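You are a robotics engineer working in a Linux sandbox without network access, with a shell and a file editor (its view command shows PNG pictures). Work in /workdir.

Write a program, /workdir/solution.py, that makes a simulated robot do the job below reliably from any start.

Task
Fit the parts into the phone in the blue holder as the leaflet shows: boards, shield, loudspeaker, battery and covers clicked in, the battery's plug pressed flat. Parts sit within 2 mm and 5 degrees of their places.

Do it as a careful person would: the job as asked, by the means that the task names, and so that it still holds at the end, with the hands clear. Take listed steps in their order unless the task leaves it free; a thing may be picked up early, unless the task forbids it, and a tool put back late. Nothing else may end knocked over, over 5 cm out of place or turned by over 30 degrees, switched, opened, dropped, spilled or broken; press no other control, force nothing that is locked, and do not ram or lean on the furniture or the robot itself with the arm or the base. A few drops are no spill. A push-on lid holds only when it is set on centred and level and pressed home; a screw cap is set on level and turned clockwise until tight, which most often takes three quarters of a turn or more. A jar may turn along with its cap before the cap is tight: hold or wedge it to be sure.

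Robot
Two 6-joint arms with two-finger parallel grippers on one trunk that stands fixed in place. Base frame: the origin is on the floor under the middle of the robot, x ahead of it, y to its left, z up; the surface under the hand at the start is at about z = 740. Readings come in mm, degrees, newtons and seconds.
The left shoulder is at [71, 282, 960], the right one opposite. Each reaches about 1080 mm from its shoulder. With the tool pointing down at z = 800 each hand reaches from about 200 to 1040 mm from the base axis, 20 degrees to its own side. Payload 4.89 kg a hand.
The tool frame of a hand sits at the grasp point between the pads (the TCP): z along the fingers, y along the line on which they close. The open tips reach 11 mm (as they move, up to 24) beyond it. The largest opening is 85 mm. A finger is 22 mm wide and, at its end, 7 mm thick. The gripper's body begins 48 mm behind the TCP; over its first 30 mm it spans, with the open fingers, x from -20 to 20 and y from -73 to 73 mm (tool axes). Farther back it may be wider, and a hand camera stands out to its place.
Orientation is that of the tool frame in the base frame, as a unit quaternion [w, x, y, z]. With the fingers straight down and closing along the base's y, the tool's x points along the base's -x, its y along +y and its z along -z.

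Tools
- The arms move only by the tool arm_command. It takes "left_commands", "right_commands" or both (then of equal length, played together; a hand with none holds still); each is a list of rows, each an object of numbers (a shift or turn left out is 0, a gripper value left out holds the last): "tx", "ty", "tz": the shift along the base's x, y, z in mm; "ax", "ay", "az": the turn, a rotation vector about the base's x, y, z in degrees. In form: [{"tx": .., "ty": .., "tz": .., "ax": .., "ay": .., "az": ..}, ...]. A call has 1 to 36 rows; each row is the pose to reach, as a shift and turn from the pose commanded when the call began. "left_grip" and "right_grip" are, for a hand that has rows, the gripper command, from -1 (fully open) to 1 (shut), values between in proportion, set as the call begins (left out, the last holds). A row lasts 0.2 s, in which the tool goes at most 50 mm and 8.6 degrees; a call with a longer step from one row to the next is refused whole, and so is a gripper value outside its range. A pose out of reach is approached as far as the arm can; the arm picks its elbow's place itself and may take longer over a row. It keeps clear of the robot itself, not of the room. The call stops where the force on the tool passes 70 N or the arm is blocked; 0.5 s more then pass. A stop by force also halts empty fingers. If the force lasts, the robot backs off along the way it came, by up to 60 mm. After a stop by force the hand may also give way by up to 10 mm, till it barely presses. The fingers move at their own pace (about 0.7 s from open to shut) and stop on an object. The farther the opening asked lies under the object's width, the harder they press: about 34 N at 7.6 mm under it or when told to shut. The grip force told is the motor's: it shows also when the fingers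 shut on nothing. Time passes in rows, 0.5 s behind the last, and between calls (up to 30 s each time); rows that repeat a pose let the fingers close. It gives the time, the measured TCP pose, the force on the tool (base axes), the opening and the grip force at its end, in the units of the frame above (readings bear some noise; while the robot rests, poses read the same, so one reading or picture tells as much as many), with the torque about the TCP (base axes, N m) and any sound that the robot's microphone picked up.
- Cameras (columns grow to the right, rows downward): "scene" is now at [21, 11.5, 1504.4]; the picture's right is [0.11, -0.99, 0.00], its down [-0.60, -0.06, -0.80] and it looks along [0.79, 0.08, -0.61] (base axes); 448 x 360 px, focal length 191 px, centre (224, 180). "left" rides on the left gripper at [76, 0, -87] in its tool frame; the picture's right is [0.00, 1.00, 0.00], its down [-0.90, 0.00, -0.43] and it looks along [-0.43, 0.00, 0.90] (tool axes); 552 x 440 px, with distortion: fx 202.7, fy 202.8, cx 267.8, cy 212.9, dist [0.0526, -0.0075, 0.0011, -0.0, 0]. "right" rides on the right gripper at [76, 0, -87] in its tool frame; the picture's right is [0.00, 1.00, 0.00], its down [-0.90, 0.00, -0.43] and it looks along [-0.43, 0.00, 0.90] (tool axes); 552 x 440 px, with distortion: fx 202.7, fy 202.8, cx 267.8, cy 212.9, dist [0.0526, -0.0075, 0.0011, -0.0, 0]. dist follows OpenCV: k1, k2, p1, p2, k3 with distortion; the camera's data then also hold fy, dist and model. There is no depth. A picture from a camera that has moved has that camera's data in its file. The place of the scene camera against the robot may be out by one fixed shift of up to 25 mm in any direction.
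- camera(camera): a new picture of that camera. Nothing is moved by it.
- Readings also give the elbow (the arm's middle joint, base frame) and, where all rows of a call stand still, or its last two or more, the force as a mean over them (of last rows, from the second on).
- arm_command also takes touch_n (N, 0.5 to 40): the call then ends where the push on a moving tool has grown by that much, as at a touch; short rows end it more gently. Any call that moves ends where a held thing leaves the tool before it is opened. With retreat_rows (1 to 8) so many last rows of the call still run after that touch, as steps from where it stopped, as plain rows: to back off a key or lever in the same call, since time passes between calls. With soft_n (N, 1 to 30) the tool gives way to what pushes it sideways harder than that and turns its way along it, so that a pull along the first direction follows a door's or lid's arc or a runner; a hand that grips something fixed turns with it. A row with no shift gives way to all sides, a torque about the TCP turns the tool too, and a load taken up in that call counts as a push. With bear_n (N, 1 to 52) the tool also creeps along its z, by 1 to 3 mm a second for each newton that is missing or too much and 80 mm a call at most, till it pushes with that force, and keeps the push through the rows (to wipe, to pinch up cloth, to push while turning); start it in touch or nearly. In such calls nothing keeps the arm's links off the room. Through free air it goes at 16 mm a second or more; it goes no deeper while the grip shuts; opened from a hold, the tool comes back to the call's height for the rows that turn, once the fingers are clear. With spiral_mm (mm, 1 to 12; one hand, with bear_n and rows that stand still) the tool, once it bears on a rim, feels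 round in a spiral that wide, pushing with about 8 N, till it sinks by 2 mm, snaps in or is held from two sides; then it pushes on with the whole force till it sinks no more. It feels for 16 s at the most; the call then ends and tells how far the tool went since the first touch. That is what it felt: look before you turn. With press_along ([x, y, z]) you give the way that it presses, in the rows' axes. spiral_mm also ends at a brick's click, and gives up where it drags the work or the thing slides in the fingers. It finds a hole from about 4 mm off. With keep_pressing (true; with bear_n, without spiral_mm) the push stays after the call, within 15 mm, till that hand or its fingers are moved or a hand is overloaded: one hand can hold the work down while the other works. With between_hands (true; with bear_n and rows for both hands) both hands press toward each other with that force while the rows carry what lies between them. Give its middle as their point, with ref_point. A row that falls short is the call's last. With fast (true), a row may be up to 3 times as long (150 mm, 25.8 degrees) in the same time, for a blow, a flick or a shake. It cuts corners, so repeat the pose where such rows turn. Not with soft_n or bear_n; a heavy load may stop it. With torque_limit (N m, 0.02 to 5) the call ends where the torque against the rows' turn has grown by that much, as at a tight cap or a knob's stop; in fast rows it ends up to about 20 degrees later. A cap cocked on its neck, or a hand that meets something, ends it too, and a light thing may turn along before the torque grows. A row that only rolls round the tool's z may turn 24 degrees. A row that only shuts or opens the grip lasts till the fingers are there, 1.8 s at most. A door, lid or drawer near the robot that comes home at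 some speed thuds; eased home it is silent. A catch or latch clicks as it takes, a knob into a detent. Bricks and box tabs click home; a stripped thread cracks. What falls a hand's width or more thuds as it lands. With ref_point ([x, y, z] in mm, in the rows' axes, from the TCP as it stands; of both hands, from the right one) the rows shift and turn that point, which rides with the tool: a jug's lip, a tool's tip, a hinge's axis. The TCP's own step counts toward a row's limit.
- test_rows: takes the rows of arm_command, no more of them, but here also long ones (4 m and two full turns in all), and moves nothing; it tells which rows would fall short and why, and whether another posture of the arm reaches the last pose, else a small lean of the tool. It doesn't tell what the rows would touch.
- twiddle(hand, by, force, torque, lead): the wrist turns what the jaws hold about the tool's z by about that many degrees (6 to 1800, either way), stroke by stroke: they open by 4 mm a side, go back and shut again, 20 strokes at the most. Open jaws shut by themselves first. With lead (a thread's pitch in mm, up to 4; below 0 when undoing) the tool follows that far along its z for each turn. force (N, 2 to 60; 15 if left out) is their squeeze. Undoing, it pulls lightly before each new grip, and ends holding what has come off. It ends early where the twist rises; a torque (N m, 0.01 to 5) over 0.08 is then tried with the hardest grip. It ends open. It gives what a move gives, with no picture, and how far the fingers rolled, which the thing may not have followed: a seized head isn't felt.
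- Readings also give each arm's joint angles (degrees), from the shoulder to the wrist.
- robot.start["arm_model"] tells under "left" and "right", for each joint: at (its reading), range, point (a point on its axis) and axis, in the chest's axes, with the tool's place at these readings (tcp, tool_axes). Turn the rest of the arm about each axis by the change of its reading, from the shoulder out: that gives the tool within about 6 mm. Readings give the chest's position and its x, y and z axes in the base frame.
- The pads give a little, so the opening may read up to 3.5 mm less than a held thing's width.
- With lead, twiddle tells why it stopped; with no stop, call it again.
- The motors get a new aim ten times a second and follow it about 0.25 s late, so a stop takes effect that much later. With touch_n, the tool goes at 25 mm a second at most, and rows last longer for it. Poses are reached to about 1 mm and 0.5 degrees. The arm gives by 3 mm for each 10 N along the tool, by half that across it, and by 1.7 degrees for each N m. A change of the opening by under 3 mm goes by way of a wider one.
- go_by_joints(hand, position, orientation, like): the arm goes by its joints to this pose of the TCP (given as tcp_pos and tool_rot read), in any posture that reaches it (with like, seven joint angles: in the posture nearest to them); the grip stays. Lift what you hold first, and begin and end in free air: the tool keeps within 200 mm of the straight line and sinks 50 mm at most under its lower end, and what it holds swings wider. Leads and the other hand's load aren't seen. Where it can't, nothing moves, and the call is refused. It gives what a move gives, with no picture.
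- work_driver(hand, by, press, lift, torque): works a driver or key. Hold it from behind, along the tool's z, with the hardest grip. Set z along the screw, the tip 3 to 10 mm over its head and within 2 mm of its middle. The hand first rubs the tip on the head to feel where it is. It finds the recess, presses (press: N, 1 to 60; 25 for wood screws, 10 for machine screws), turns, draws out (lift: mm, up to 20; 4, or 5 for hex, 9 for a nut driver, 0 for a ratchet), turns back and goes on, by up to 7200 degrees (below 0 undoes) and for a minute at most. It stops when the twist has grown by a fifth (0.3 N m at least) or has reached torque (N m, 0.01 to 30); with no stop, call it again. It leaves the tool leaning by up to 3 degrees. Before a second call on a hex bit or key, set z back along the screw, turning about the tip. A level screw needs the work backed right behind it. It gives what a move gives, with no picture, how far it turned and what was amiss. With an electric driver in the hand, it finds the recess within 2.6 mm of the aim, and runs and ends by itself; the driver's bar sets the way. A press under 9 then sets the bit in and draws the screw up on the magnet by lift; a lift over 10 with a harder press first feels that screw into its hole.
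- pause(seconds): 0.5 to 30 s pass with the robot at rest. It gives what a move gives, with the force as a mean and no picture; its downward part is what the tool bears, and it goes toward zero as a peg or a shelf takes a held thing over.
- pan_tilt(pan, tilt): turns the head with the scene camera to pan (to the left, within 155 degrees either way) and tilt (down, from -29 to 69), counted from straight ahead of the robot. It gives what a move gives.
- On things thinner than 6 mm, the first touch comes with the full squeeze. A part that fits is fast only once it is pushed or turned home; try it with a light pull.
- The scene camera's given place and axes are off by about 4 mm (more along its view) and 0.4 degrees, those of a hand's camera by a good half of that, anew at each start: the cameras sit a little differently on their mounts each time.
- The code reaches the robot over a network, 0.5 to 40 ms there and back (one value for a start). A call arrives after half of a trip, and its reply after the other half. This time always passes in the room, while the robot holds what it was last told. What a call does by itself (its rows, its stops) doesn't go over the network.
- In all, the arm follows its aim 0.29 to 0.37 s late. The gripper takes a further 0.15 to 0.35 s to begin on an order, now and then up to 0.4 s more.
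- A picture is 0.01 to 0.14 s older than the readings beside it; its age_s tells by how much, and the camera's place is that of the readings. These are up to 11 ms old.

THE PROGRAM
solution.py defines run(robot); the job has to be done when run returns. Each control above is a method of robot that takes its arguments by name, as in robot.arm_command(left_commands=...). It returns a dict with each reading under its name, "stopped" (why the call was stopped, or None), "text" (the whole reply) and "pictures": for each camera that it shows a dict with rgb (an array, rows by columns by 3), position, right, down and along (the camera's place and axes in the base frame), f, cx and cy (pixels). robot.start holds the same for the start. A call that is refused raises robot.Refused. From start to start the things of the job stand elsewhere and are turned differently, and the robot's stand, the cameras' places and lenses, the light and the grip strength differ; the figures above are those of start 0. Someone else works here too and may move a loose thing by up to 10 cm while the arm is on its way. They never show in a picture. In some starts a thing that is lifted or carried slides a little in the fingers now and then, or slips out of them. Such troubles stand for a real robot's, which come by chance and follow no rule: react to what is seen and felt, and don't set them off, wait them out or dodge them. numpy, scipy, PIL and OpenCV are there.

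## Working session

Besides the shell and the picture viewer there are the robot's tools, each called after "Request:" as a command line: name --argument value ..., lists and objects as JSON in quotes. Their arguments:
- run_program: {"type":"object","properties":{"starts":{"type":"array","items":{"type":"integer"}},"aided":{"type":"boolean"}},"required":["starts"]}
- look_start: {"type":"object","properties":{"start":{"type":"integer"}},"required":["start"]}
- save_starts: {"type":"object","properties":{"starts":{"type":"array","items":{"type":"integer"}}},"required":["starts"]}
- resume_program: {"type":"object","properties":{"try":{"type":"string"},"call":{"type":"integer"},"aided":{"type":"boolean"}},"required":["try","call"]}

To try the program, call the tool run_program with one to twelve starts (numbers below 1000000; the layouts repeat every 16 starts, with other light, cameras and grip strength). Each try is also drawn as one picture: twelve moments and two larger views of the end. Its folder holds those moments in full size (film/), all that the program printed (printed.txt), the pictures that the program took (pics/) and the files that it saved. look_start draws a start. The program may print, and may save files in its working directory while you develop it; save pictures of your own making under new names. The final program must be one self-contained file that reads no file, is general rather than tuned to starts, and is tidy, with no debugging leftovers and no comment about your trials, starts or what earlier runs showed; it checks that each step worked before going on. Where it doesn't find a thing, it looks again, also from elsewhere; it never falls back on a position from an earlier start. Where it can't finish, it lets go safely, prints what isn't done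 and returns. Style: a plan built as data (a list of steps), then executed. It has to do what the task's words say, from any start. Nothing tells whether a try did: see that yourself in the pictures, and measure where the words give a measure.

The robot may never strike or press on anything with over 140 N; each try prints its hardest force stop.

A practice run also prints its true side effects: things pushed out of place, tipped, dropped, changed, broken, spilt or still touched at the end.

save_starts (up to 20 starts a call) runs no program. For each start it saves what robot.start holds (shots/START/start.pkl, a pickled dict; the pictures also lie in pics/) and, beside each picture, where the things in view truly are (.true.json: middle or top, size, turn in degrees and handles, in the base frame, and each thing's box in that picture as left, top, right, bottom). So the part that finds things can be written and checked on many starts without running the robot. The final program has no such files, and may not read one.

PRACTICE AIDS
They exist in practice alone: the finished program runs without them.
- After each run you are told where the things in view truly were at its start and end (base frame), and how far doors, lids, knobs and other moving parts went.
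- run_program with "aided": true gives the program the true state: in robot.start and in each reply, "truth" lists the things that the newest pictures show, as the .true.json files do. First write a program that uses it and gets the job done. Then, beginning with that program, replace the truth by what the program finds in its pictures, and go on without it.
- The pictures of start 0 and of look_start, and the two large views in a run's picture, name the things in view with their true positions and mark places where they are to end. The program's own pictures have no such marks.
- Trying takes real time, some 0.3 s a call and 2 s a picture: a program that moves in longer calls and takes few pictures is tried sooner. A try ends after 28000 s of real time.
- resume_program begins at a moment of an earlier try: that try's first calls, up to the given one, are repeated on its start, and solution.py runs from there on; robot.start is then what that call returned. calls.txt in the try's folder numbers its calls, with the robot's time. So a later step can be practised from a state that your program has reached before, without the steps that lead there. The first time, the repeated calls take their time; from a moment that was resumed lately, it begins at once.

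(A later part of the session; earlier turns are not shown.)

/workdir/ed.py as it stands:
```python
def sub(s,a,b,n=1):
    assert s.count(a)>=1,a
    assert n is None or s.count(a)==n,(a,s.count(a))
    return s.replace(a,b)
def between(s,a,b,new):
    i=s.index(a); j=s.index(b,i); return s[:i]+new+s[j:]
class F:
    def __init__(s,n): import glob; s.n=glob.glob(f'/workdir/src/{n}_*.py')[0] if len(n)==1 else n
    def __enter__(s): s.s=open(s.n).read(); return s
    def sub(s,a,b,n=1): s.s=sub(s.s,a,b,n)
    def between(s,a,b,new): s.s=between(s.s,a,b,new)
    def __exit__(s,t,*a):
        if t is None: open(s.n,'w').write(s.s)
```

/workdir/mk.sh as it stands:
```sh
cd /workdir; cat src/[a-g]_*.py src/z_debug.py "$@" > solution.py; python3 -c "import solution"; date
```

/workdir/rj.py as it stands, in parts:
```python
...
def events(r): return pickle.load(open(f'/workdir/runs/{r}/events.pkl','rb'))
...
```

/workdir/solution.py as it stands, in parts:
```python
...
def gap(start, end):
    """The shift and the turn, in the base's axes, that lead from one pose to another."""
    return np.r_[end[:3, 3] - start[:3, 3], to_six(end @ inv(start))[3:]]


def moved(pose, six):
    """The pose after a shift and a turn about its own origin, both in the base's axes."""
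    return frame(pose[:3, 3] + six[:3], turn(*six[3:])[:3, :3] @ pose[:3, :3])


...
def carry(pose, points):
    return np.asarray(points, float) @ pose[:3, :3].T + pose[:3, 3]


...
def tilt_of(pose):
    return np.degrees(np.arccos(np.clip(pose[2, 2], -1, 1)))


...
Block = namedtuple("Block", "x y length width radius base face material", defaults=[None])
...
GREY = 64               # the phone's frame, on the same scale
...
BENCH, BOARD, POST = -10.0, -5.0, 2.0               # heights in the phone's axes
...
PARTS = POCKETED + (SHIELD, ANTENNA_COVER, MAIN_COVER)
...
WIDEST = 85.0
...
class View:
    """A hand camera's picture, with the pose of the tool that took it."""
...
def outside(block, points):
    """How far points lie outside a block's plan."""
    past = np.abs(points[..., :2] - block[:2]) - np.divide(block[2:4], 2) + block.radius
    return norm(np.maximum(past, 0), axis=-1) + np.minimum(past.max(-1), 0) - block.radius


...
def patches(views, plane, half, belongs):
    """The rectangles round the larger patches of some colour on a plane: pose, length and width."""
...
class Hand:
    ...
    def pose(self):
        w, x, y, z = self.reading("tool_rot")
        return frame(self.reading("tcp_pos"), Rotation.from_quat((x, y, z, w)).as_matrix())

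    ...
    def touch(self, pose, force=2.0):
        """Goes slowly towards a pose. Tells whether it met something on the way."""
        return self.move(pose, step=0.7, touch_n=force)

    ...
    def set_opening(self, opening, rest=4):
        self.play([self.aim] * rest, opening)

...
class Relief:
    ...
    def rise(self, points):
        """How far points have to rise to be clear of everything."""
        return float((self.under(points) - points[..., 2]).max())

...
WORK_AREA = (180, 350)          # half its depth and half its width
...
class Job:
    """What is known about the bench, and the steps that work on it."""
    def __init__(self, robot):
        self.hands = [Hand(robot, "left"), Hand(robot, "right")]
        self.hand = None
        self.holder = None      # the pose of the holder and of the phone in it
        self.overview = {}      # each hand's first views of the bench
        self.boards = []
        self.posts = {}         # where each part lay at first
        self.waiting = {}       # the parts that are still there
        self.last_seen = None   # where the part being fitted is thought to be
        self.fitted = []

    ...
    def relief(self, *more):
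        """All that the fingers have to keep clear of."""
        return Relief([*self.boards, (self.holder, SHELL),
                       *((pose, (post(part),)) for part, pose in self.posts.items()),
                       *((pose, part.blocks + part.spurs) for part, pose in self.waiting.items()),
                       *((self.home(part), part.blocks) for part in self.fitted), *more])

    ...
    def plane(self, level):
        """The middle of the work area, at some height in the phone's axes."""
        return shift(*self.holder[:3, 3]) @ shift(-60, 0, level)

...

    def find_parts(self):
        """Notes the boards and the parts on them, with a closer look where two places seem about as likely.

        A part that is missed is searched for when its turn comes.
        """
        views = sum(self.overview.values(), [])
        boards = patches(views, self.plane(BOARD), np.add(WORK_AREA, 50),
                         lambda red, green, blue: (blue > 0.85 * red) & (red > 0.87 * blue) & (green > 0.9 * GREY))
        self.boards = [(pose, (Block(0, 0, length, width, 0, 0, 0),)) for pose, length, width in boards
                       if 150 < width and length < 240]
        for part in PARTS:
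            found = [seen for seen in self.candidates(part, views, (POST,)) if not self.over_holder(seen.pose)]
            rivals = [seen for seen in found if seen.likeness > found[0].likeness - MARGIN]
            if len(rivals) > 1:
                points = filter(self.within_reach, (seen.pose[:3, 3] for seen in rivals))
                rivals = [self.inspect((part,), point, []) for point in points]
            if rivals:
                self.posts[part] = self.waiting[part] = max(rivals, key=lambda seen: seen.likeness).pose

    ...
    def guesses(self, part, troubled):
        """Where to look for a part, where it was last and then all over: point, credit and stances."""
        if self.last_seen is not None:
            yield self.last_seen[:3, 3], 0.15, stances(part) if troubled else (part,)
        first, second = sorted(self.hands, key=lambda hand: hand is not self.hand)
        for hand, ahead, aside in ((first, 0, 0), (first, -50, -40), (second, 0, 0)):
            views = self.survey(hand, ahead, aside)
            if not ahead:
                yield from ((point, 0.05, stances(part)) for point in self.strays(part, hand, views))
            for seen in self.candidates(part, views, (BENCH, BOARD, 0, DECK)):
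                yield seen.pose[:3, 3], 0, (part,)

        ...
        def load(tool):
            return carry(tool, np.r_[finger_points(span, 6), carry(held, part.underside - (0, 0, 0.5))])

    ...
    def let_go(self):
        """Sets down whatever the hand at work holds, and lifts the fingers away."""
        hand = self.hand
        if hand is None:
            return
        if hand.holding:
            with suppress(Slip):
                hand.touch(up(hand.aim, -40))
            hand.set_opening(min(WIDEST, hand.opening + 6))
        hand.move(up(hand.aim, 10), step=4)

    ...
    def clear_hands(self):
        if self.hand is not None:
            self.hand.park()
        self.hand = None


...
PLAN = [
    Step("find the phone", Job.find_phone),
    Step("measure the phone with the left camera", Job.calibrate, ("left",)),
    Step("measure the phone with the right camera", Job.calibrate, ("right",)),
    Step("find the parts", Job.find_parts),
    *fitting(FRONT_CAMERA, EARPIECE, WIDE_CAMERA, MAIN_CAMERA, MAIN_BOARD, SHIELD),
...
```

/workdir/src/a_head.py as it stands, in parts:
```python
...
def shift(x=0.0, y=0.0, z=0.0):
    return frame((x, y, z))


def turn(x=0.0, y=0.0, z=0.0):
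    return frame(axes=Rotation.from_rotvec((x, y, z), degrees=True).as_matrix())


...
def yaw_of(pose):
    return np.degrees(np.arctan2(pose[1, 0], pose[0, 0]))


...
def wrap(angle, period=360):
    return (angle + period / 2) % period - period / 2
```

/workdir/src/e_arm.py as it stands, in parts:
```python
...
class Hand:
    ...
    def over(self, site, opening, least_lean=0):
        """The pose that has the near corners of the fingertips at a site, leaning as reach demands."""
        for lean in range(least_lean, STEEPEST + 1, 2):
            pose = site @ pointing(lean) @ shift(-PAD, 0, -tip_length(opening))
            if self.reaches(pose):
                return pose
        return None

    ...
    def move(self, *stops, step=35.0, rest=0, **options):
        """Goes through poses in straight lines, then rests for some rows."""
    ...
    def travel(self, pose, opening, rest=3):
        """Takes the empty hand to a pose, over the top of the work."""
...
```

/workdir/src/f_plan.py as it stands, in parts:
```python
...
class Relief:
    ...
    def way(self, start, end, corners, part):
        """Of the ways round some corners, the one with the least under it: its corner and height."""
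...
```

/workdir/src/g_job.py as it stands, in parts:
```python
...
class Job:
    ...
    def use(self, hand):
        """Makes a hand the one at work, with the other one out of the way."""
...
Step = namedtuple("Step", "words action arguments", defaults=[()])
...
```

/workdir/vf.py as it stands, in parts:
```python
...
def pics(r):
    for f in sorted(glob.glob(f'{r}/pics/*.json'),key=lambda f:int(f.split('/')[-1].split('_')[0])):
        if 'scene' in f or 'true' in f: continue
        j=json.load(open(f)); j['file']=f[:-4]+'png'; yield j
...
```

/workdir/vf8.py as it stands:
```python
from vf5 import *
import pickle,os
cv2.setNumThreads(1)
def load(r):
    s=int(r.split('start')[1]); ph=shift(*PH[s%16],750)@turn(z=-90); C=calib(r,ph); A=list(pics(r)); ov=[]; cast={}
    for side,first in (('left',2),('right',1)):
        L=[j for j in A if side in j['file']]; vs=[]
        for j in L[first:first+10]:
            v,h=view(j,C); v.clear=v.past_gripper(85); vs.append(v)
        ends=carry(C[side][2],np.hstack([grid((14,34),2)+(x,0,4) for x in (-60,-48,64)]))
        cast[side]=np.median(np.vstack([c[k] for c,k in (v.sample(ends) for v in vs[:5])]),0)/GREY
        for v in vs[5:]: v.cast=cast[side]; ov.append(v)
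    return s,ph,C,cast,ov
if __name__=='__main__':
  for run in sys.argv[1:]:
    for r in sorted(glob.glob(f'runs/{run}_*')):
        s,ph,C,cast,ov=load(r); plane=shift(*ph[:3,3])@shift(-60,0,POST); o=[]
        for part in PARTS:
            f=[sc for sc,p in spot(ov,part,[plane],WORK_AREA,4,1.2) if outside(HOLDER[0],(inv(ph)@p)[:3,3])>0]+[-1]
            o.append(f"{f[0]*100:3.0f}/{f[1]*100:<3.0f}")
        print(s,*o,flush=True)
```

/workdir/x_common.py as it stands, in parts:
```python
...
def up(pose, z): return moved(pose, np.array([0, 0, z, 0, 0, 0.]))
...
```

```bash
cd /workdir && cat > r3.py <<'EOF'
from solution import *
import glob,pickle
N={p.name:p for p in PARTS}; ORDER=[s.arguments[0] for s in PLAN if s.action is Job.fit_part]
tot=dict(true=0,false=0); hit=[]
for f in sorted(glob.glob('runs/*/events.pkl')):
    if int(f[5:8])<16: continue
    try: E=pickle.load(open(f,'rb'))
    except Exception: continue
    j=Job.__new__(Job); j.boards=[]; j.posts={}; j.waiting={}; j.fitted=[]
    for e in E:
        if e['kind']=='CALIB': j.holder=e['phone']
        if e['kind']=='PARTS': j.boards=[(p,[Block(*x) for x in b]) for p,b in e['boards']]; j.posts={N[k]:v for k,v in e['loose'].items()}; j.waiting=dict(j.posts)
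        if e['kind']=='PRESS' and e['ok'] and N[e['part']] not in j.fitted: j.fitted.append(N[e['part']])
        if e['kind']=='SEE' and e['truth'] and not e.get('stance'):
            p=N[e['part']]
            if j.waiting.pop(p,None) is not None and tilt_of(e['pose'])<1: j.posts[p]=e['pose']
            if p in j.fitted: j.fitted.remove(p)
            if tilt_of(e['pose'])>1 and norm(e['pose'][:2,3]-e['truth']['centre'][:2])<6:
                k='true' if e['truth']['tilt']>4 else 'false'; tot[k]+=1
                r=j.relief().rise(carry(e['pose'],(0,0,p.top)))
                if r>1: hit.append((k,f[5:19],p.name[:12],round(r,1),round(tilt_of(e['pose'])),e['truth']['tilt'],(e['pose'][:3,3]-e['truth']['centre']).round(1),round(float(e['score']),2)))
print(tot); [print(*h) for h in hit]
EOF
python3 r3.py
cat > x_late.py <<'EOF'


def run(robot):
    robot.start.setdefault("arm_model", {s: {"point": [[71, y, 0]]} for s, y in (("left", 282), ("right", -282))})
    job = Job(robot)
    job.hand = job.hands[0]
    print("before", job.hand.pose[:3, 3], job.hand.holding)
    job.let_go()
    print("after", job.hand.pose[:3, 3], job.hand.reply["stopped"])
    job.clear_hands()
    print("parked", job.hands[0].pose[:3, 3])
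EOF
cat old/clean_045.py x_late.py > solution.py && python3 -c "import solution; print('ok')"
```

```text
okTraceback (most recent call last):
  File "/workdir/r3.py", line 12, in <module>
    if e['kind']=='PARTS': j.boards=[(p,[Block(*x) for x in b]) for p,b in e['boards']]; j.posts={N[k]:v for k,v in e['loose'].items()}; j.waiting=dict(j.posts)
                                                                           ~^^^^^^^^^^
KeyError: 'boards'
```

```bash
cd /workdir && sed -i "s/    j=Job.__new__(Job);/    if not any('boards' in e for e in E): continue\n    j=Job.__new__(Job);/" r3.py && python3 r3.py
```

```text
{'true': 129, 'false': 28}
false 022_start60/ev copper shiel 2.6 10 0 [-1.8  3.2 -3.1] 0.37
true 025_start17/ev wide camera 1.5 19 90 [ -2.   -5.2 -11.2] 0.29
false 025_start17/ev main camera 5.3 17 0 [ -0.7   2.3 -13.3] -0.1
false 025_start17/ev main camera 4.8 15 0 [ -0.3   2.3 -12.8] -0.08
false 025_start18/ev wide camera 3.7 27 0 [ -1.3   2.1 -21.2] -0.2
false 025_start18/ev wide camera 4.1 25 0 [ -1.2   1.6 -21.6] -0.17
false 025_start18/ev wide camera 4.7 25 0 [ -0.8   2.3 -22.2] -0.21
false 025_start18/ev wide camera 6.3 25 0 [ -0.1   1.8 -23.8] -0.19
```

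Request:
resume_program --try "043_start175" --call 75

```text
start 175: the program ran to its end; ended at 128 s after 3 calls; force stops 0; side effects: none; picture: runs/045_start175/film.png
truly, at the start (base frame, mm): main camera middle [730.0, 223.0, 755.0], turned -82.0 degrees; wide camera middle [788.0, 288.0, 755.0], turned -96.0 degrees; front camera middle [732.0, 166.0, 754.0], turned -84.0 degrees; earpiece middle [728.0, 285.0, 754.0], turned -93.0 degrees; main board middle [790.0, 230.0, 754.0], turned -85.0 degrees; copper shield can middle [792.0, 168.0, 752.0], turned -92.0 degrees; charging board middle [800.0, -263.0, 754.0], turned -91.0 degrees; loudspeaker box middle [805.0, -208.0, 754.0], turned -102.0 degrees; yellow-edged phone battery middle [702.0, -234.0, 754.0], turned -94.0 degrees; main board cover middle [861.0, 258.0, 752.0], turned -91.0 degrees; white antenna cover middle [793.0, -320.0, 752.0], turned -92.0 degrees; steel heater tube middle [745.0, 405.0, 789.0], turned -90.0 degrees; knurled ring nut middle [670.0, 415.0, 747.0], turned -90.0 degrees; new heater middle [805.0, 405.0, 782.0], turned -90.0 degrees; heater stand middle [805.0, 405.0, 753.0], turned -90.0 degrees; burnt heater middle [865.0, 405.0, 782.0], turned -90.0 degrees
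truly, at the end (base frame, mm): main camera middle [730.0, 223.0, 755.0], turned -82.0 degrees; wide camera middle [788.0, 288.0, 755.0], turned -96.0 degrees; front camera middle [730.0, 166.0, 754.0], turned -94.0 degrees; earpiece middle [728.0, 285.0, 754.0], turned -93.0 degrees; main board middle [790.0, 230.0, 754.0], turned -85.0 degrees; copper shield can middle [792.0, 168.0, 752.0], turned -92.0 degrees; yellow-edged phone battery middle [702.0, -234.0, 754.0], turned -94.0 degrees; main board cover middle [861.0, 258.0, 752.0], turned -91.0 degrees; white antenna cover middle [793.0, -320.0, 752.0], turned -92.0 degrees; knurled ring nut middle [670.0, 415.0, 747.0], turned -90.0 degrees; steel heater tube middle [745.0, 405.0, 789.0], turned -90.0 degrees; new heater middle [805.0, 405.0, 782.0], turned -90.0 degrees; heater stand middle [805.0, 405.0, 753.0], turned -90.0 degrees; battery parts board middle [755.0, -258.0, 746.0], turned -96.0 degrees; battery ribbon plug middle [713.0, -188.0, 761.0], turned to 45.0 degrees (shut 0.0, open 70.0); burnt heater middle [865.0, 405.0, 782.0], turned -90.0 degrees
truly, parts that move: battery ribbon plug turns from 0 (shut) to 70 (open) degrees: 45 at the start, 45 to 45 on the way, 45 at the end
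before [731.5 165.6 787.9] False
after [730.9 165.5 797.5] None
parked [540.1 439.1 991.2]
```

```bash
cd /workdir && cat > e.py <<'EOF'
from ed import *
with F('g') as f:
    f.sub('''            with suppress(Slip):
                hand.touch(up(hand.aim, -40))
            hand.set_opening(min(WIDEST, hand.opening + 6))
''','''            with suppress(Slip):
                hand.touch(up(hand.aim, -40))
                hand.set_opening(min(WIDEST, hand.opening + 6))
''')
EOF
python3 e.py && cat src/[a-g]_*.py > solution.py && python3 -c "import solution; print('ok')" && cp solution.py old/clean_045.py && cat > r4.py <<'EOF'
from vf import *
for r in sorted(glob.glob('runs/028_*')+glob.glob('runs/03[67]_*')+glob.glob('runs/04[134]_*')):
    P=list(pics(r))[23:]; hi=sum(j['position'][2]>925 for j in P); msg=open(r+'/printed.txt').read().count('Looking again')
    if hi or msg: print(r[-3:],f'{hi}/{msg}',end='; ')
EOF
python3 r4.py; echo; cat x_common.py | head -40
```

```text
ok
100 5/1; 104 10/1; 105 10/6; 109 5/1; 111 0/1; 113 0/1; 116 5/2; 117 3/1; 124 0/1; 125 0/1; 136 5/4; 168 10/5; 175 0/1; 178 5/1; 181 0/1; 182 5/1; 184 10/3; 185 5/1; 186 5/1; 187 5/1; 

rng = np.random.default_rng()
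def calib_poses(hand, phone):
    centre = carry(phone, (-25 * hand.outward, 0, 42))
    heading = np.degrees(np.arctan2(*(centre - hand.root)[1::-1])) * 0.5
    poses = []
    for spin, extra, up in ((0, 0, 40), (-75, 0, 0), (-25, 22, 5), (25, 0, 0), (75, 0, 0)):
        for back in range(0, 200, 5):
            lean = extra + min(back, 40) * 0.3
            pose = shift(*centre) @ turn(z=heading) @ shift(30 - back, 0, up) @ pointing(lean) @ turn(z=spin)
            if hand.reaches(pose): break
        poses.append(pose)
    return poses

def calibrate(hand, phone):
    views = []
    for pose in calib_poses(hand, phone):
        hand.move(pose, rest=3, opening=85); views.append(hand.look())
    phone, m = fit_mount(views, HOLDER + BAY_MARKS, phone, FLAT, (4, 2))
    phone, m = fit_mount(views, EMPTY_PHONE, phone, FLAT, (1,))
    hand.mount, hand.blur, hand.phone = views[0].mount, views[0].blur, phone
    print('calib', hand.side, to_six(phone), m, to_six(inv(MOUNT) @ views[0].mount), views[0].blur, 'call', hand.robot.n)
    return phone

def up(pose, z): return moved(pose, np.array([0, 0, z, 0, 0, 0.]))
def park(hand): hand.move(up(hand.aim, 90), shift(600, 380 * hand.outward, 980) @ pointing())

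def settle(hand, target, tol=(0.3, 0.3, 0.6), tries=15):
    bias = np.zeros(6)
    for i in range(tries):
        miss = gap(hand.pose, target)
        if np.all(np.abs(miss[:3]) <= np.add(tol, 0.02 * i)): break
        bias[:3] += 0.15 * miss[:3]
        aim = moved(target, bias)
        hand.play([moved(aim, np.array([1.5, 1.5, 2, 0, 0, 0])), aim, aim])
    return i, miss[:3]

def truth_pose(part):
    t = TRUTH[part.name]
    return shift(t['centre'][0], t['centre'][1], 752 if t['foot_top_z'][0] > 749 else t['foot_top_z'][0] - part.body.base) @ turn(z=t['yaw'])
```

```bash
cd /workdir && cat > x_move.py <<'EOF'


def shove(j, outward, heading, length):
    pose, (b,) = next(x for x in j.boards if (x[0][1, 3] - j.holder[1, 3]) * outward > 0)
    side = min(range(0, 360, 90), key=lambda s: abs(wrap(yaw_of(pose) + s - heading)))
    f = pose @ turn(z=side); way = f[:3, 0]; half = (b.length if side % 180 == 0 else b.width) / 2
    p = f[:3, 3] - way * (half + 24); p[2] = 741.5
    hand = j.use(j.hands[outward < 0])
    end = hand.over(shift(*(p + way * (length + 14))), 0); start = shift(*-way * (length + 14)) @ end
    hand.travel(up(start, 40), 0); hand.move(start, step=5, rest=2); hand.move(end, step=2, rest=1)
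    hand.move(shift(*-3 * way) @ end, up(shift(*-3 * way) @ end, 50), step=6)
    print(f"SHOVED {outward} {way.round(2)}")
def _at(words): return next(i for i, s in enumerate(PLAN) if s.words == words)
PLAN.insert(_at("fit the earpiece"), Step("shove", shove, (1, 0, 70)))
PLAN.insert(_at("fit the charging board"), Step("shove", shove, (-1, -90, 80)))
EOF
sh mk.sh x_move.py
```

```text
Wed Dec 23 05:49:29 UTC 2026
```

Request:
run_program --starts '[13,15]' --aided true

```text
start 13: the program ran to its end; ended at 1876 s after 1034 calls; force stops 0; side effects: none; picture: runs/046_start13/film.png
truly, at the start (base frame, mm): main camera middle [619.0, 261.0, 755.0], turned -103.0 degrees; wide camera middle [696.0, 301.0, 755.0], turned -117.0 degrees; front camera middle [601.0, 206.0, 754.0], turned -105.0 degrees; earpiece middle [639.0, 320.0, 754.0], turned -114.0 degrees; vibration motor middle [729.0, 171.0, 754.0], turned -109.0 degrees; main board middle [678.0, 246.0, 754.0], turned -106.0 degrees; copper shield can middle [658.0, 187.0, 752.0], turned -113.0 degrees; charging board middle [752.0, -237.0, 754.0], turned -83.0 degrees; loudspeaker box middle [750.0, -182.0, 754.0], turned -94.0 degrees; yellow-edged phone battery middle [651.0, -223.0, 754.0], turned -86.0 degrees; main board cover middle [754.0, 247.0, 752.0], turned -112.0 degrees; white antenna cover middle [754.0, -295.0, 752.0], turned -84.0 degrees; steel heater tube middle [695.0, 405.0, 789.0], turned -90.0 degrees; knurled ring nut middle [620.0, 415.0, 747.0], turned -90.0 degrees; new heater middle [755.0, 405.0, 782.0], turned -90.0 degrees; burnt heater middle [815.0, 405.0, 782.0], turned -90.0 degrees
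truly, at the end (base frame, mm): main camera middle [739.0, 71.0, 756.0], turned 180.0 degrees; wide camera middle [740.0, 52.0, 756.0], turned -90.0 degrees; earpiece middle [769.0, 76.0, 755.0], turned -91.0 degrees; vibration motor middle [780.0, 148.0, 754.0], turned -111.0 degrees; main board middle [773.0, 53.0, 755.0], turned -89.0 degrees; copper shield can middle [775.0, 57.0, 757.0], turned -89.0 degrees; loudspeaker box middle [750.0, -182.0, 754.0], turned -94.0 degrees; yellow-edged phone battery middle [651.0, -223.0, 754.0], turned -86.0 degrees; main board cover middle [803.0, 226.0, 752.0], turned -112.0 degrees; white antenna cover middle [754.0, -295.0, 752.0], turned -84.0 degrees; steel heater tube middle [695.0, 405.0, 789.0], turned -90.0 degrees; knurled ring nut middle [620.0, 415.0, 747.0], turned -90.0 degrees; new heater middle [755.0, 405.0, 782.0], turned -90.0 degrees; heater stand middle [755.0, 405.0, 753.0], turned -90.0 degrees; burnt heater middle [815.0, 405.0, 782.0], turned -90.0 degrees; battery parts board middle [707.0, -239.0, 746.0], turned -88.0 degrees
truly, parts that move: battery ribbon plug turns from 0 (shut) to 70 (open) degrees: 45 at the start, 45 to 45 on the way, 45 at the end

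start 15: the program ran to its end; ended at 3601 s after 2179 calls; force stops 0; side effects: none; picture: runs/046_start15/film.png
truly, at the start (base frame, mm): main camera middle [730.0, 223.0, 755.0], turned -82.0 degrees; wide camera middle [788.0, 288.0, 755.0], turned -96.0 degrees; earpiece middle [728.0, 285.0, 754.0], turned -93.0 degrees; main board middle [790.0, 230.0, 754.0], turned -85.0 degrees; copper shield can middle [792.0, 168.0, 752.0], turned -92.0 degrees; charging board middle [800.0, -263.0, 754.0], turned -91.0 degrees; loudspeaker box middle [805.0, -208.0, 754.0], turned -102.0 degrees; yellow-edged phone battery middle [702.0, -234.0, 754.0], turned -94.0 degrees; main board cover middle [861.0, 258.0, 752.0], turned -91.0 degrees; knurled ring nut middle [670.0, 415.0, 747.0], turned -90.0 degrees; steel heater tube middle [745.0, 405.0, 789.0], turned -90.0 degrees; new heater middle [805.0, 405.0, 782.0], turned -90.0 degrees; small parts board middle [802.0, 226.0, 746.0], turned -88.0 degrees; heater stand middle [805.0, 405.0, 753.0], turned -90.0 degrees; battery parts board middle [755.0, -258.0, 746.0], turned -96.0 degrees; empty phone frame middle [815.0, 0.0, 754.0], turned -90.0 degrees
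truly, at the end (base frame, mm): main camera middle [789.0, 70.0, 756.0], turned -90.0 degrees; wide camera middle [790.0, 51.0, 756.0], turned -90.0 degrees; front camera middle [840.0, 75.0, 755.0], turned -90.0 degrees; earpiece middle [818.0, 76.0, 755.0], turned -90.0 degrees; vibration motor middle [777.0, 170.0, 747.0], turned -48.0 degrees; main board middle [823.0, 53.0, 755.0], turned -90.0 degrees; copper shield can middle [825.0, 57.0, 757.0], turned -89.0 degrees; charging board middle [800.0, -263.0, 754.0], turned -91.0 degrees; yellow-edged phone battery middle [702.0, -234.0, 754.0], turned -94.0 degrees; main board cover middle [732.0, 220.0, 752.0], turned -57.0 degrees; white antenna cover middle [793.0, -320.0, 752.0], turned -92.0 degrees; knurled ring nut middle [670.0, 415.0, 747.0], turned -90.0 degrees; steel heater tube middle [745.0, 405.0, 789.0], turned -90.0 degrees; new heater middle [805.0, 405.0, 782.0], turned -90.0 degrees; heater stand middle [805.0, 405.0, 753.0], turned -90.0 degrees; battery parts board middle [755.0, -258.0, 746.0], turned -96.0 degrees
truly, parts that move: battery ribbon plug turns from 0 (shut) to 70 (open) degrees: 45 at the start, 45 to 45 on the way, 45 at the end
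```

```bash
cd /workdir && cp old/clean_045.py solution.py; for s in 13 15; do echo == $s; grep -a -E "SHOVED|Looking again|Could not|PRESS|PARTS|^real" runs/046_start$s/printed.txt | cut -c1-150 | uniq -c | head -30; grep -a -E "SEE vibr" runs/046_start$s/printed.txt | head -12 | cut -c1-130; done
```

```text
== 13
      1 [54] PARTS  12 boards [('[687.6 237.8 745. ] 161.3 tilt 0', 199, 180), ('[ 706.5 -239.   745. ] 2.3 tilt 0', 201, 181)] wrong ['white antenna cover']
      1 [95] PRESS front camera True 
      1 SHOVED 1 [ 0.95 -0.32  0.  ]
      2 The earpiece: the fingers meet something on the way down. Looking again.
      2 The earpiece: it lies where the fingers cannot get at it. Looking again.
      1 [272] PRESS earpiece True 
      1 [322] PRESS wide camera True 
      1 [379] PRESS main camera True 
      1 [436] PRESS main board True snap
      1 [497] PRESS copper shield  True snap
      1 [508] PRESS front camera True 
      1 [519] PRESS earpiece True 
     24 The vibration motor: the fingers did not close on it. Looking again.
      1 Could not fit the vibration motor: it does not go into its place.
      1 real 1743 cpu 381
[524] SEE vibration moto -0.38 u2 [715.2 161.9 745. ] -90.0 tilt 0 T[780, 148, 754] -111 tilt 0 [752, 756]
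[538] SEE vibration moto -0.04 b2 [780.4 249.3 752. ] -90.0 tilt 0 T[780, 148, 754] -111 tilt 0 [752, 756]
[542] SEE vibration moto 0.22 e4 [785.1 244.9 745. ] -23.5 tilt 0 T[780, 148, 754] -111 tilt 0 [752, 756]
[555] SEE vibration moto -0.04 u2 [793.  245.1 752. ] -90.0 tilt 0 T[780, 148, 754] -111 tilt 0 [752, 756]
[559] SEE vibration moto 0.14 e4 [780.8 244.4 747.7] -20.3 tilt 8 T[780, 148, 754] -111 tilt 0 [752, 756]
[571] SEE vibration moto 0.10 e2 [777.9 249.7 745. ] -23.4 tilt 0 T[780, 148, 754] -111 tilt 0 [752, 756]
[575] SEE vibration moto 0.27 e4 [775.  242.2 752. ] -20.9 tilt 0 T[780, 148, 754] -111 tilt 0 [752, 756]
[588] SEE vibration moto 0.10 e2 [777.9 254.8 752. ] -18.4 tilt 0 T[780, 148, 754] -111 tilt 0 [752, 756]
[592] SEE vibration moto 0.17 e4 [774.2 233.6 747.4] -19.2 tilt 13 T[780, 148, 754] -111 tilt 0 [752, 756]
[607] SEE vibration moto 0.12 e2 [773.8 247.3 752. ] -21.7 tilt 0 T[780, 148, 754] -111 tilt 0 [752, 756]
[611] SEE vibration moto 0.15 e4 [774.  231.1 749.1] -25.1 tilt 14 T[780, 148, 754] -111 tilt 0 [752, 756]
[623] SEE vibration moto 0.15 e2 [772.2 245.9 752. ] -20.1 tilt 0 T[780, 148, 754] -111 tilt 0 [752, 756]
== 15
      1 [54] PARTS  12 boards [('[801.7 225.7 745. ] 2.0 tilt 0', 200, 180), ('[ 755.4 -258.3  745. ] 174.3 tilt 0', 201, 181)] wrong []
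      1 [87] PRESS front camera True 
      1 SHOVED 1 [1.   0.03 0.  ]
      1 [154] PRESS earpiece True 
      1 [210] PRESS wide camera True 
      1 [265] PRESS main camera True 
      1 [333] PRESS main board True snap
      1 [394] PRESS copper shield  True snap
      1 [405] PRESS front camera True 
      1 [416] PRESS earpiece True 
      1 The vibration motor: the fingers did not close on it. Looking again.
      1 The vibration motor: it left the fingers. Looking again.
      3 The vibration motor: the fingers meet something on the way down. Looking again.
      3 The vibration motor: the fingers did not close on it. Looking again.
      1 The vibration motor: the fingers meet something on the way down. Looking again.
      6 The vibration motor: the fingers did not close on it. Looking again.
      1 The vibration motor: the fingers meet something on the way down. Looking again.
      6 The vibration motor: the fingers did not close on it. Looking again.
      1 The vibration motor: it lies where the fingers cannot get at it. Looking again.
      1 The vibration motor: the fingers did not close on it. Looking again.
      1 Could not fit the vibration motor: it does not go into its place.
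      1 real 3469 cpu 584
[421] SEE vibration moto -0.27 u2 [859.6 170.1 751. ] -89.2 tilt 48 T[929, 184, 747] -88 tilt 180 [745, 749]
[435] SEE vibration moto -0.08 u2 [862.9 292.8 742.6] -92.6 tilt 42 T[929, 184, 747] -88 tilt 180 [745, 749]
[439] SEE vibration moto 0.07 e4 [861.2 290.1 744.7] -178.9 tilt 11 T[929, 184, 747] -88 tilt 180 [745, 749]
[443] SEE vibration moto -0.15 b2 [865.4 293.8 752. ] -90.0 tilt 0 T[929, 184, 747] -88 tilt 180 [745, 749]
[447] SEE vibration moto 0.10 u2 [919.7 277.9 752. ] -90.0 tilt 0 T[929, 184, 747] -88 tilt 180 [745, 749]
[451] SEE vibration moto 0.12 u4 [919.8 278.  752. ] -90.0 tilt 0 T[929, 184, 747] -88 tilt 180 [745, 749]
[455] SEE vibration moto 0.08 u2 [789.6  70.  754.3] -91.0 tilt 10 T[929, 184, 747] -88 tilt 180 [745, 749]
[459] SEE vibration moto 0.02 u4 [788.9  70.4 758.2] -90.0 tilt 0 T[929, 184, 747] -88 tilt 180 [745, 749]
[463] SEE vibration moto 0.11 u2 [857.7  91.8 756.5] -90.0 tilt 0 T[929, 184, 747] -88 tilt 180 [745, 749]
[467] SEE vibration moto 0.11 u4 [859.7  92.  754.8] -84.6 tilt 27 T[929, 184, 747] -88 tilt 180 [745, 749]
[481] SEE vibration moto 0.07 u2 [789.5  70.3 754.9] -89.9 tilt 7 T[929, 184, 747] -88 tilt 180 [745, 749]
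[485] SEE vibration moto 0.02 u4 [803.4  64.  755.8] -90.0 tilt 0 T[929, 184, 747] -88 tilt 180 [745, 749]
```

```bash
cd /workdir && cp -r src old/src12 && cat > e.py <<'EOF'
from ed import *
with F('g') as f:
    f.sub('''        boards = patches(views, self.plane(BOARD), np.add(WORK_AREA, 50),
                         lambda red, green, blue: (blue > 0.85 * red) & (red > 0.87 * blue) & (green > 0.9 * GREY))
        self.boards = [(pose, (Block(0, 0, length, width, 0, 0, 0),)) for pose, length, width in boards
                       if 150 < width and length < 240]
''','''        self.boards = self.boards_in(views)
''')
    f.sub('''    def find_parts(self):
''','''    def boards_in(self, views):
        """The white boards that views show: the pose and the blocks of each."""
        found = patches(views, self.plane(BOARD), np.add(WORK_AREA, (50, 150)),
                        lambda red, green, blue: (blue > 0.85 * red) & (red > 0.87 * blue) & (green > 0.9 * GREY))
        return [(pose, (Block(0, 0, length, width, 0, 0, 0),)) for pose, length, width in found
                if 150 < width and length < 240]

    def follow_boards(self, views):
        """Tells whether views show that a board has been moved, and if so moves all noted on it along."""
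        for (number, (old, (board,))), (new, (seen,)) in product(enumerate(self.boards), self.boards_in(views)):
            way = np.r_[gap(old, new)[:5], wrap(yaw_of(inv(old) @ new), 180)]
            if 8 < norm(way) < 150 and np.allclose(seen[2:4], board[2:4], atol=7):
                self.boards[number] = (moved(old, way), (board,))
                for noted in (self.posts, self.waiting):
                    noted.update({part: moved(old, way) @ inv(old) @ pose for part, pose in noted.items()
                                  if outside(board, (inv(old) @ pose)[:3, 3]) < 0})
                return True
        return False

    def find_parts(self):
''')
    f.sub('''            if not ahead:
''','''            if self.follow_boards(views):
                self.overview[hand] = views
                if part in self.posts:
                    yield self.posts[part][:3, 3], 0.15, (part,)
            elif not ahead:
''')
    f.sub('''# each hand's first views of the bench''','''# each hand's views of the bench before anything went astray''')
EOF
python3 e.py && cat src/[a-g]_*.py > solution.py && python3 -c "import solution; print('ok')" && awk 'length>120' solution.py | wc -l && cat > r5.py <<'EOF'
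from solution import *
import glob,pickle,sys
cv2.setNumThreads(1)
def V(l):
    pic=dict(rgb=cv2.imdecode(l['png'],1),f=l['lens'][0],fy=l['lens'][1],cx=l['lens'][2],cy=l['lens'][3],dist=l['dist'])
    return View(pic,l['tool'],l['opening'],l['mount'],l['blur'],l['cast'])
for r in sys.argv[1:]:
    E=pickle.load(open(r+'/events.pkl','rb')); L=[l for l in pickle.load(open(r+'/log.pkl','rb')) if 'survey' in l['by']]
    j=Job.__new__(Job); j.posts={}; j.waiting={}; j.holder=[e['phone'] for e in E if e['kind']=='CALIB'][-1]
    j.boards=j.boards_in([V(l) for l in L[:10]]); o=[]
    for k in range(10,min(len(L)-4,60),5):
        vs=[V(l) for l in L[k:k+5]]; B=list(j.boards); n=len(j.boards_in(vs))
        o.append(str([np.round(gap(a[0],b[0])[[0,1,5]]).tolist() for a,b in zip(B,j.boards) if a is not b]) if j.follow_boards(vs) else str(n))
    print(r[5:],[(round(b[0].length),round(b[0].width)) for p,b in j.boards],*o,flush=True)
EOF
(OMP_NUM_THREADS=1 python3 r5.py runs/046_* runs/02[35]_* > /tmp/a.txt 2>&1 & OMP_NUM_THREADS=1 python3 r5.py runs/02[67]_* runs/024_start1[0-9] > /tmp/b.txt 2>&1; wait); cat /tmp/a.txt /tmp/b.txt | cut -c1-150
```

```text
ok
0
046_start13 [(199, 180), (201, 181)] [[55.0, -21.0, -2.0]] 2 2 2 1 2 1 2 2 2
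046_start15 [(200, 180), (201, 181)] [[82.0, 5.0, 0.0]] 2 2 2 2 2 2 2 2 2
023_start16 [(200, 180), (200, 180)]
023_start19 [(200, 180), (200, 178)] 2 2 2 2
023_start21 [(198, 178), (200, 181)]
023_start26 [(200, 180), (200, 181)]
023_start29 [(199, 180), (200, 181)] 2
023_start31 [(200, 180), (200, 181)]
025_start16 [(199, 180), (200, 180)]
025_start17 [(200, 181), (200, 180)]
025_start18 [(199, 180), (200, 180)]
025_start19 [(200, 180), (199, 180)]
025_start20 [(199, 180), (200, 180)]
025_start26 [(200, 180), (200, 181)]
026_start16 [(200, 180), (200, 180)]
026_start17 [(200, 181), (200, 180)] 2 2 2
026_start18 [(199, 180), (200, 180)]
026_start19 [(199, 180), (200, 180)] 2 1 2
026_start21 [(198, 178), (200, 181)]
026_start26 [(200, 180), (200, 181)]
027_start16 [(200, 180), (200, 180)]
027_start17 [(200, 181), (200, 180)]
027_start19 [(200, 180), (198, 178)] 2 2
027_start21 [(198, 178), (201, 181)] 2 2 2 1 2 2 2 2
027_start26 [(200, 180), (200, 181)]
027_start31 [(199, 180), (200, 181)]
Traceback (most recent call last):
  File "/workdir/r5.py", line 8, in <module>
    E=pickle.load(open(r+'/events.pkl','rb')); L=[l for l in pickle.load(open(r+'/log.pkl','rb')) if 'survey' in l['by']]
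                  ~~~~^^^^^^^^^^^^^^^^^^^^^^
FileNotFoundError: [Errno 2] No such file or directory: 'runs/024_start1[0-9]/events.pkl'
```

```bash
cd /workdir && cat > r6.py <<'EOF'
from vf8 import *
for r in sorted(glob.glob(f'runs/{sys.argv[1]}_*')):
    s,ph,C,cast,ov=load(r); j=Job.__new__(Job); j.holder=C['left'][2]
    print(s,[(round(b[0].length),round(b[0].width)) for p,b in j.boards_in(ov)],end='; ')
EOF
(OMP_NUM_THREADS=1 python3 r6.py 043 > /tmp/a.txt 2>&1 & OMP_NUM_THREADS=1 python3 r6.py 044 > /tmp/b.txt 2>&1; wait); cat /tmp/a.txt /tmp/b.txt; cp solution.py old/clean_047.py; echo 'ATTEMPTS = 7' >> x_move.py; sh mk.sh x_move.py
```

```text
172 [(200, 180), (200, 180)]; 173 [(199, 179), (200, 180)]; 174 [(200, 181), (200, 180)]; 175 [(200, 180), (200, 180)]; 176 [(199, 180), (201, 181)]; 177 [(200, 181), (200, 181)]; 178 [(199, 180), (200, 180)]; 179 [(199, 180), (200, 178)]; 180 [(200, 180), (201, 180)]; 181 [(198, 178), (200, 180)]; 182 [(199, 180), (200, 180)]; 183 [(200, 180), (200, 181)]; 184 [(199, 180), (200, 180)]; 185 [(200, 180), (199, 181)]; 186 [(200, 179), (200, 180)]; 187 [(200, 180), (200, 182)]; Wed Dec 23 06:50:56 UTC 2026
```

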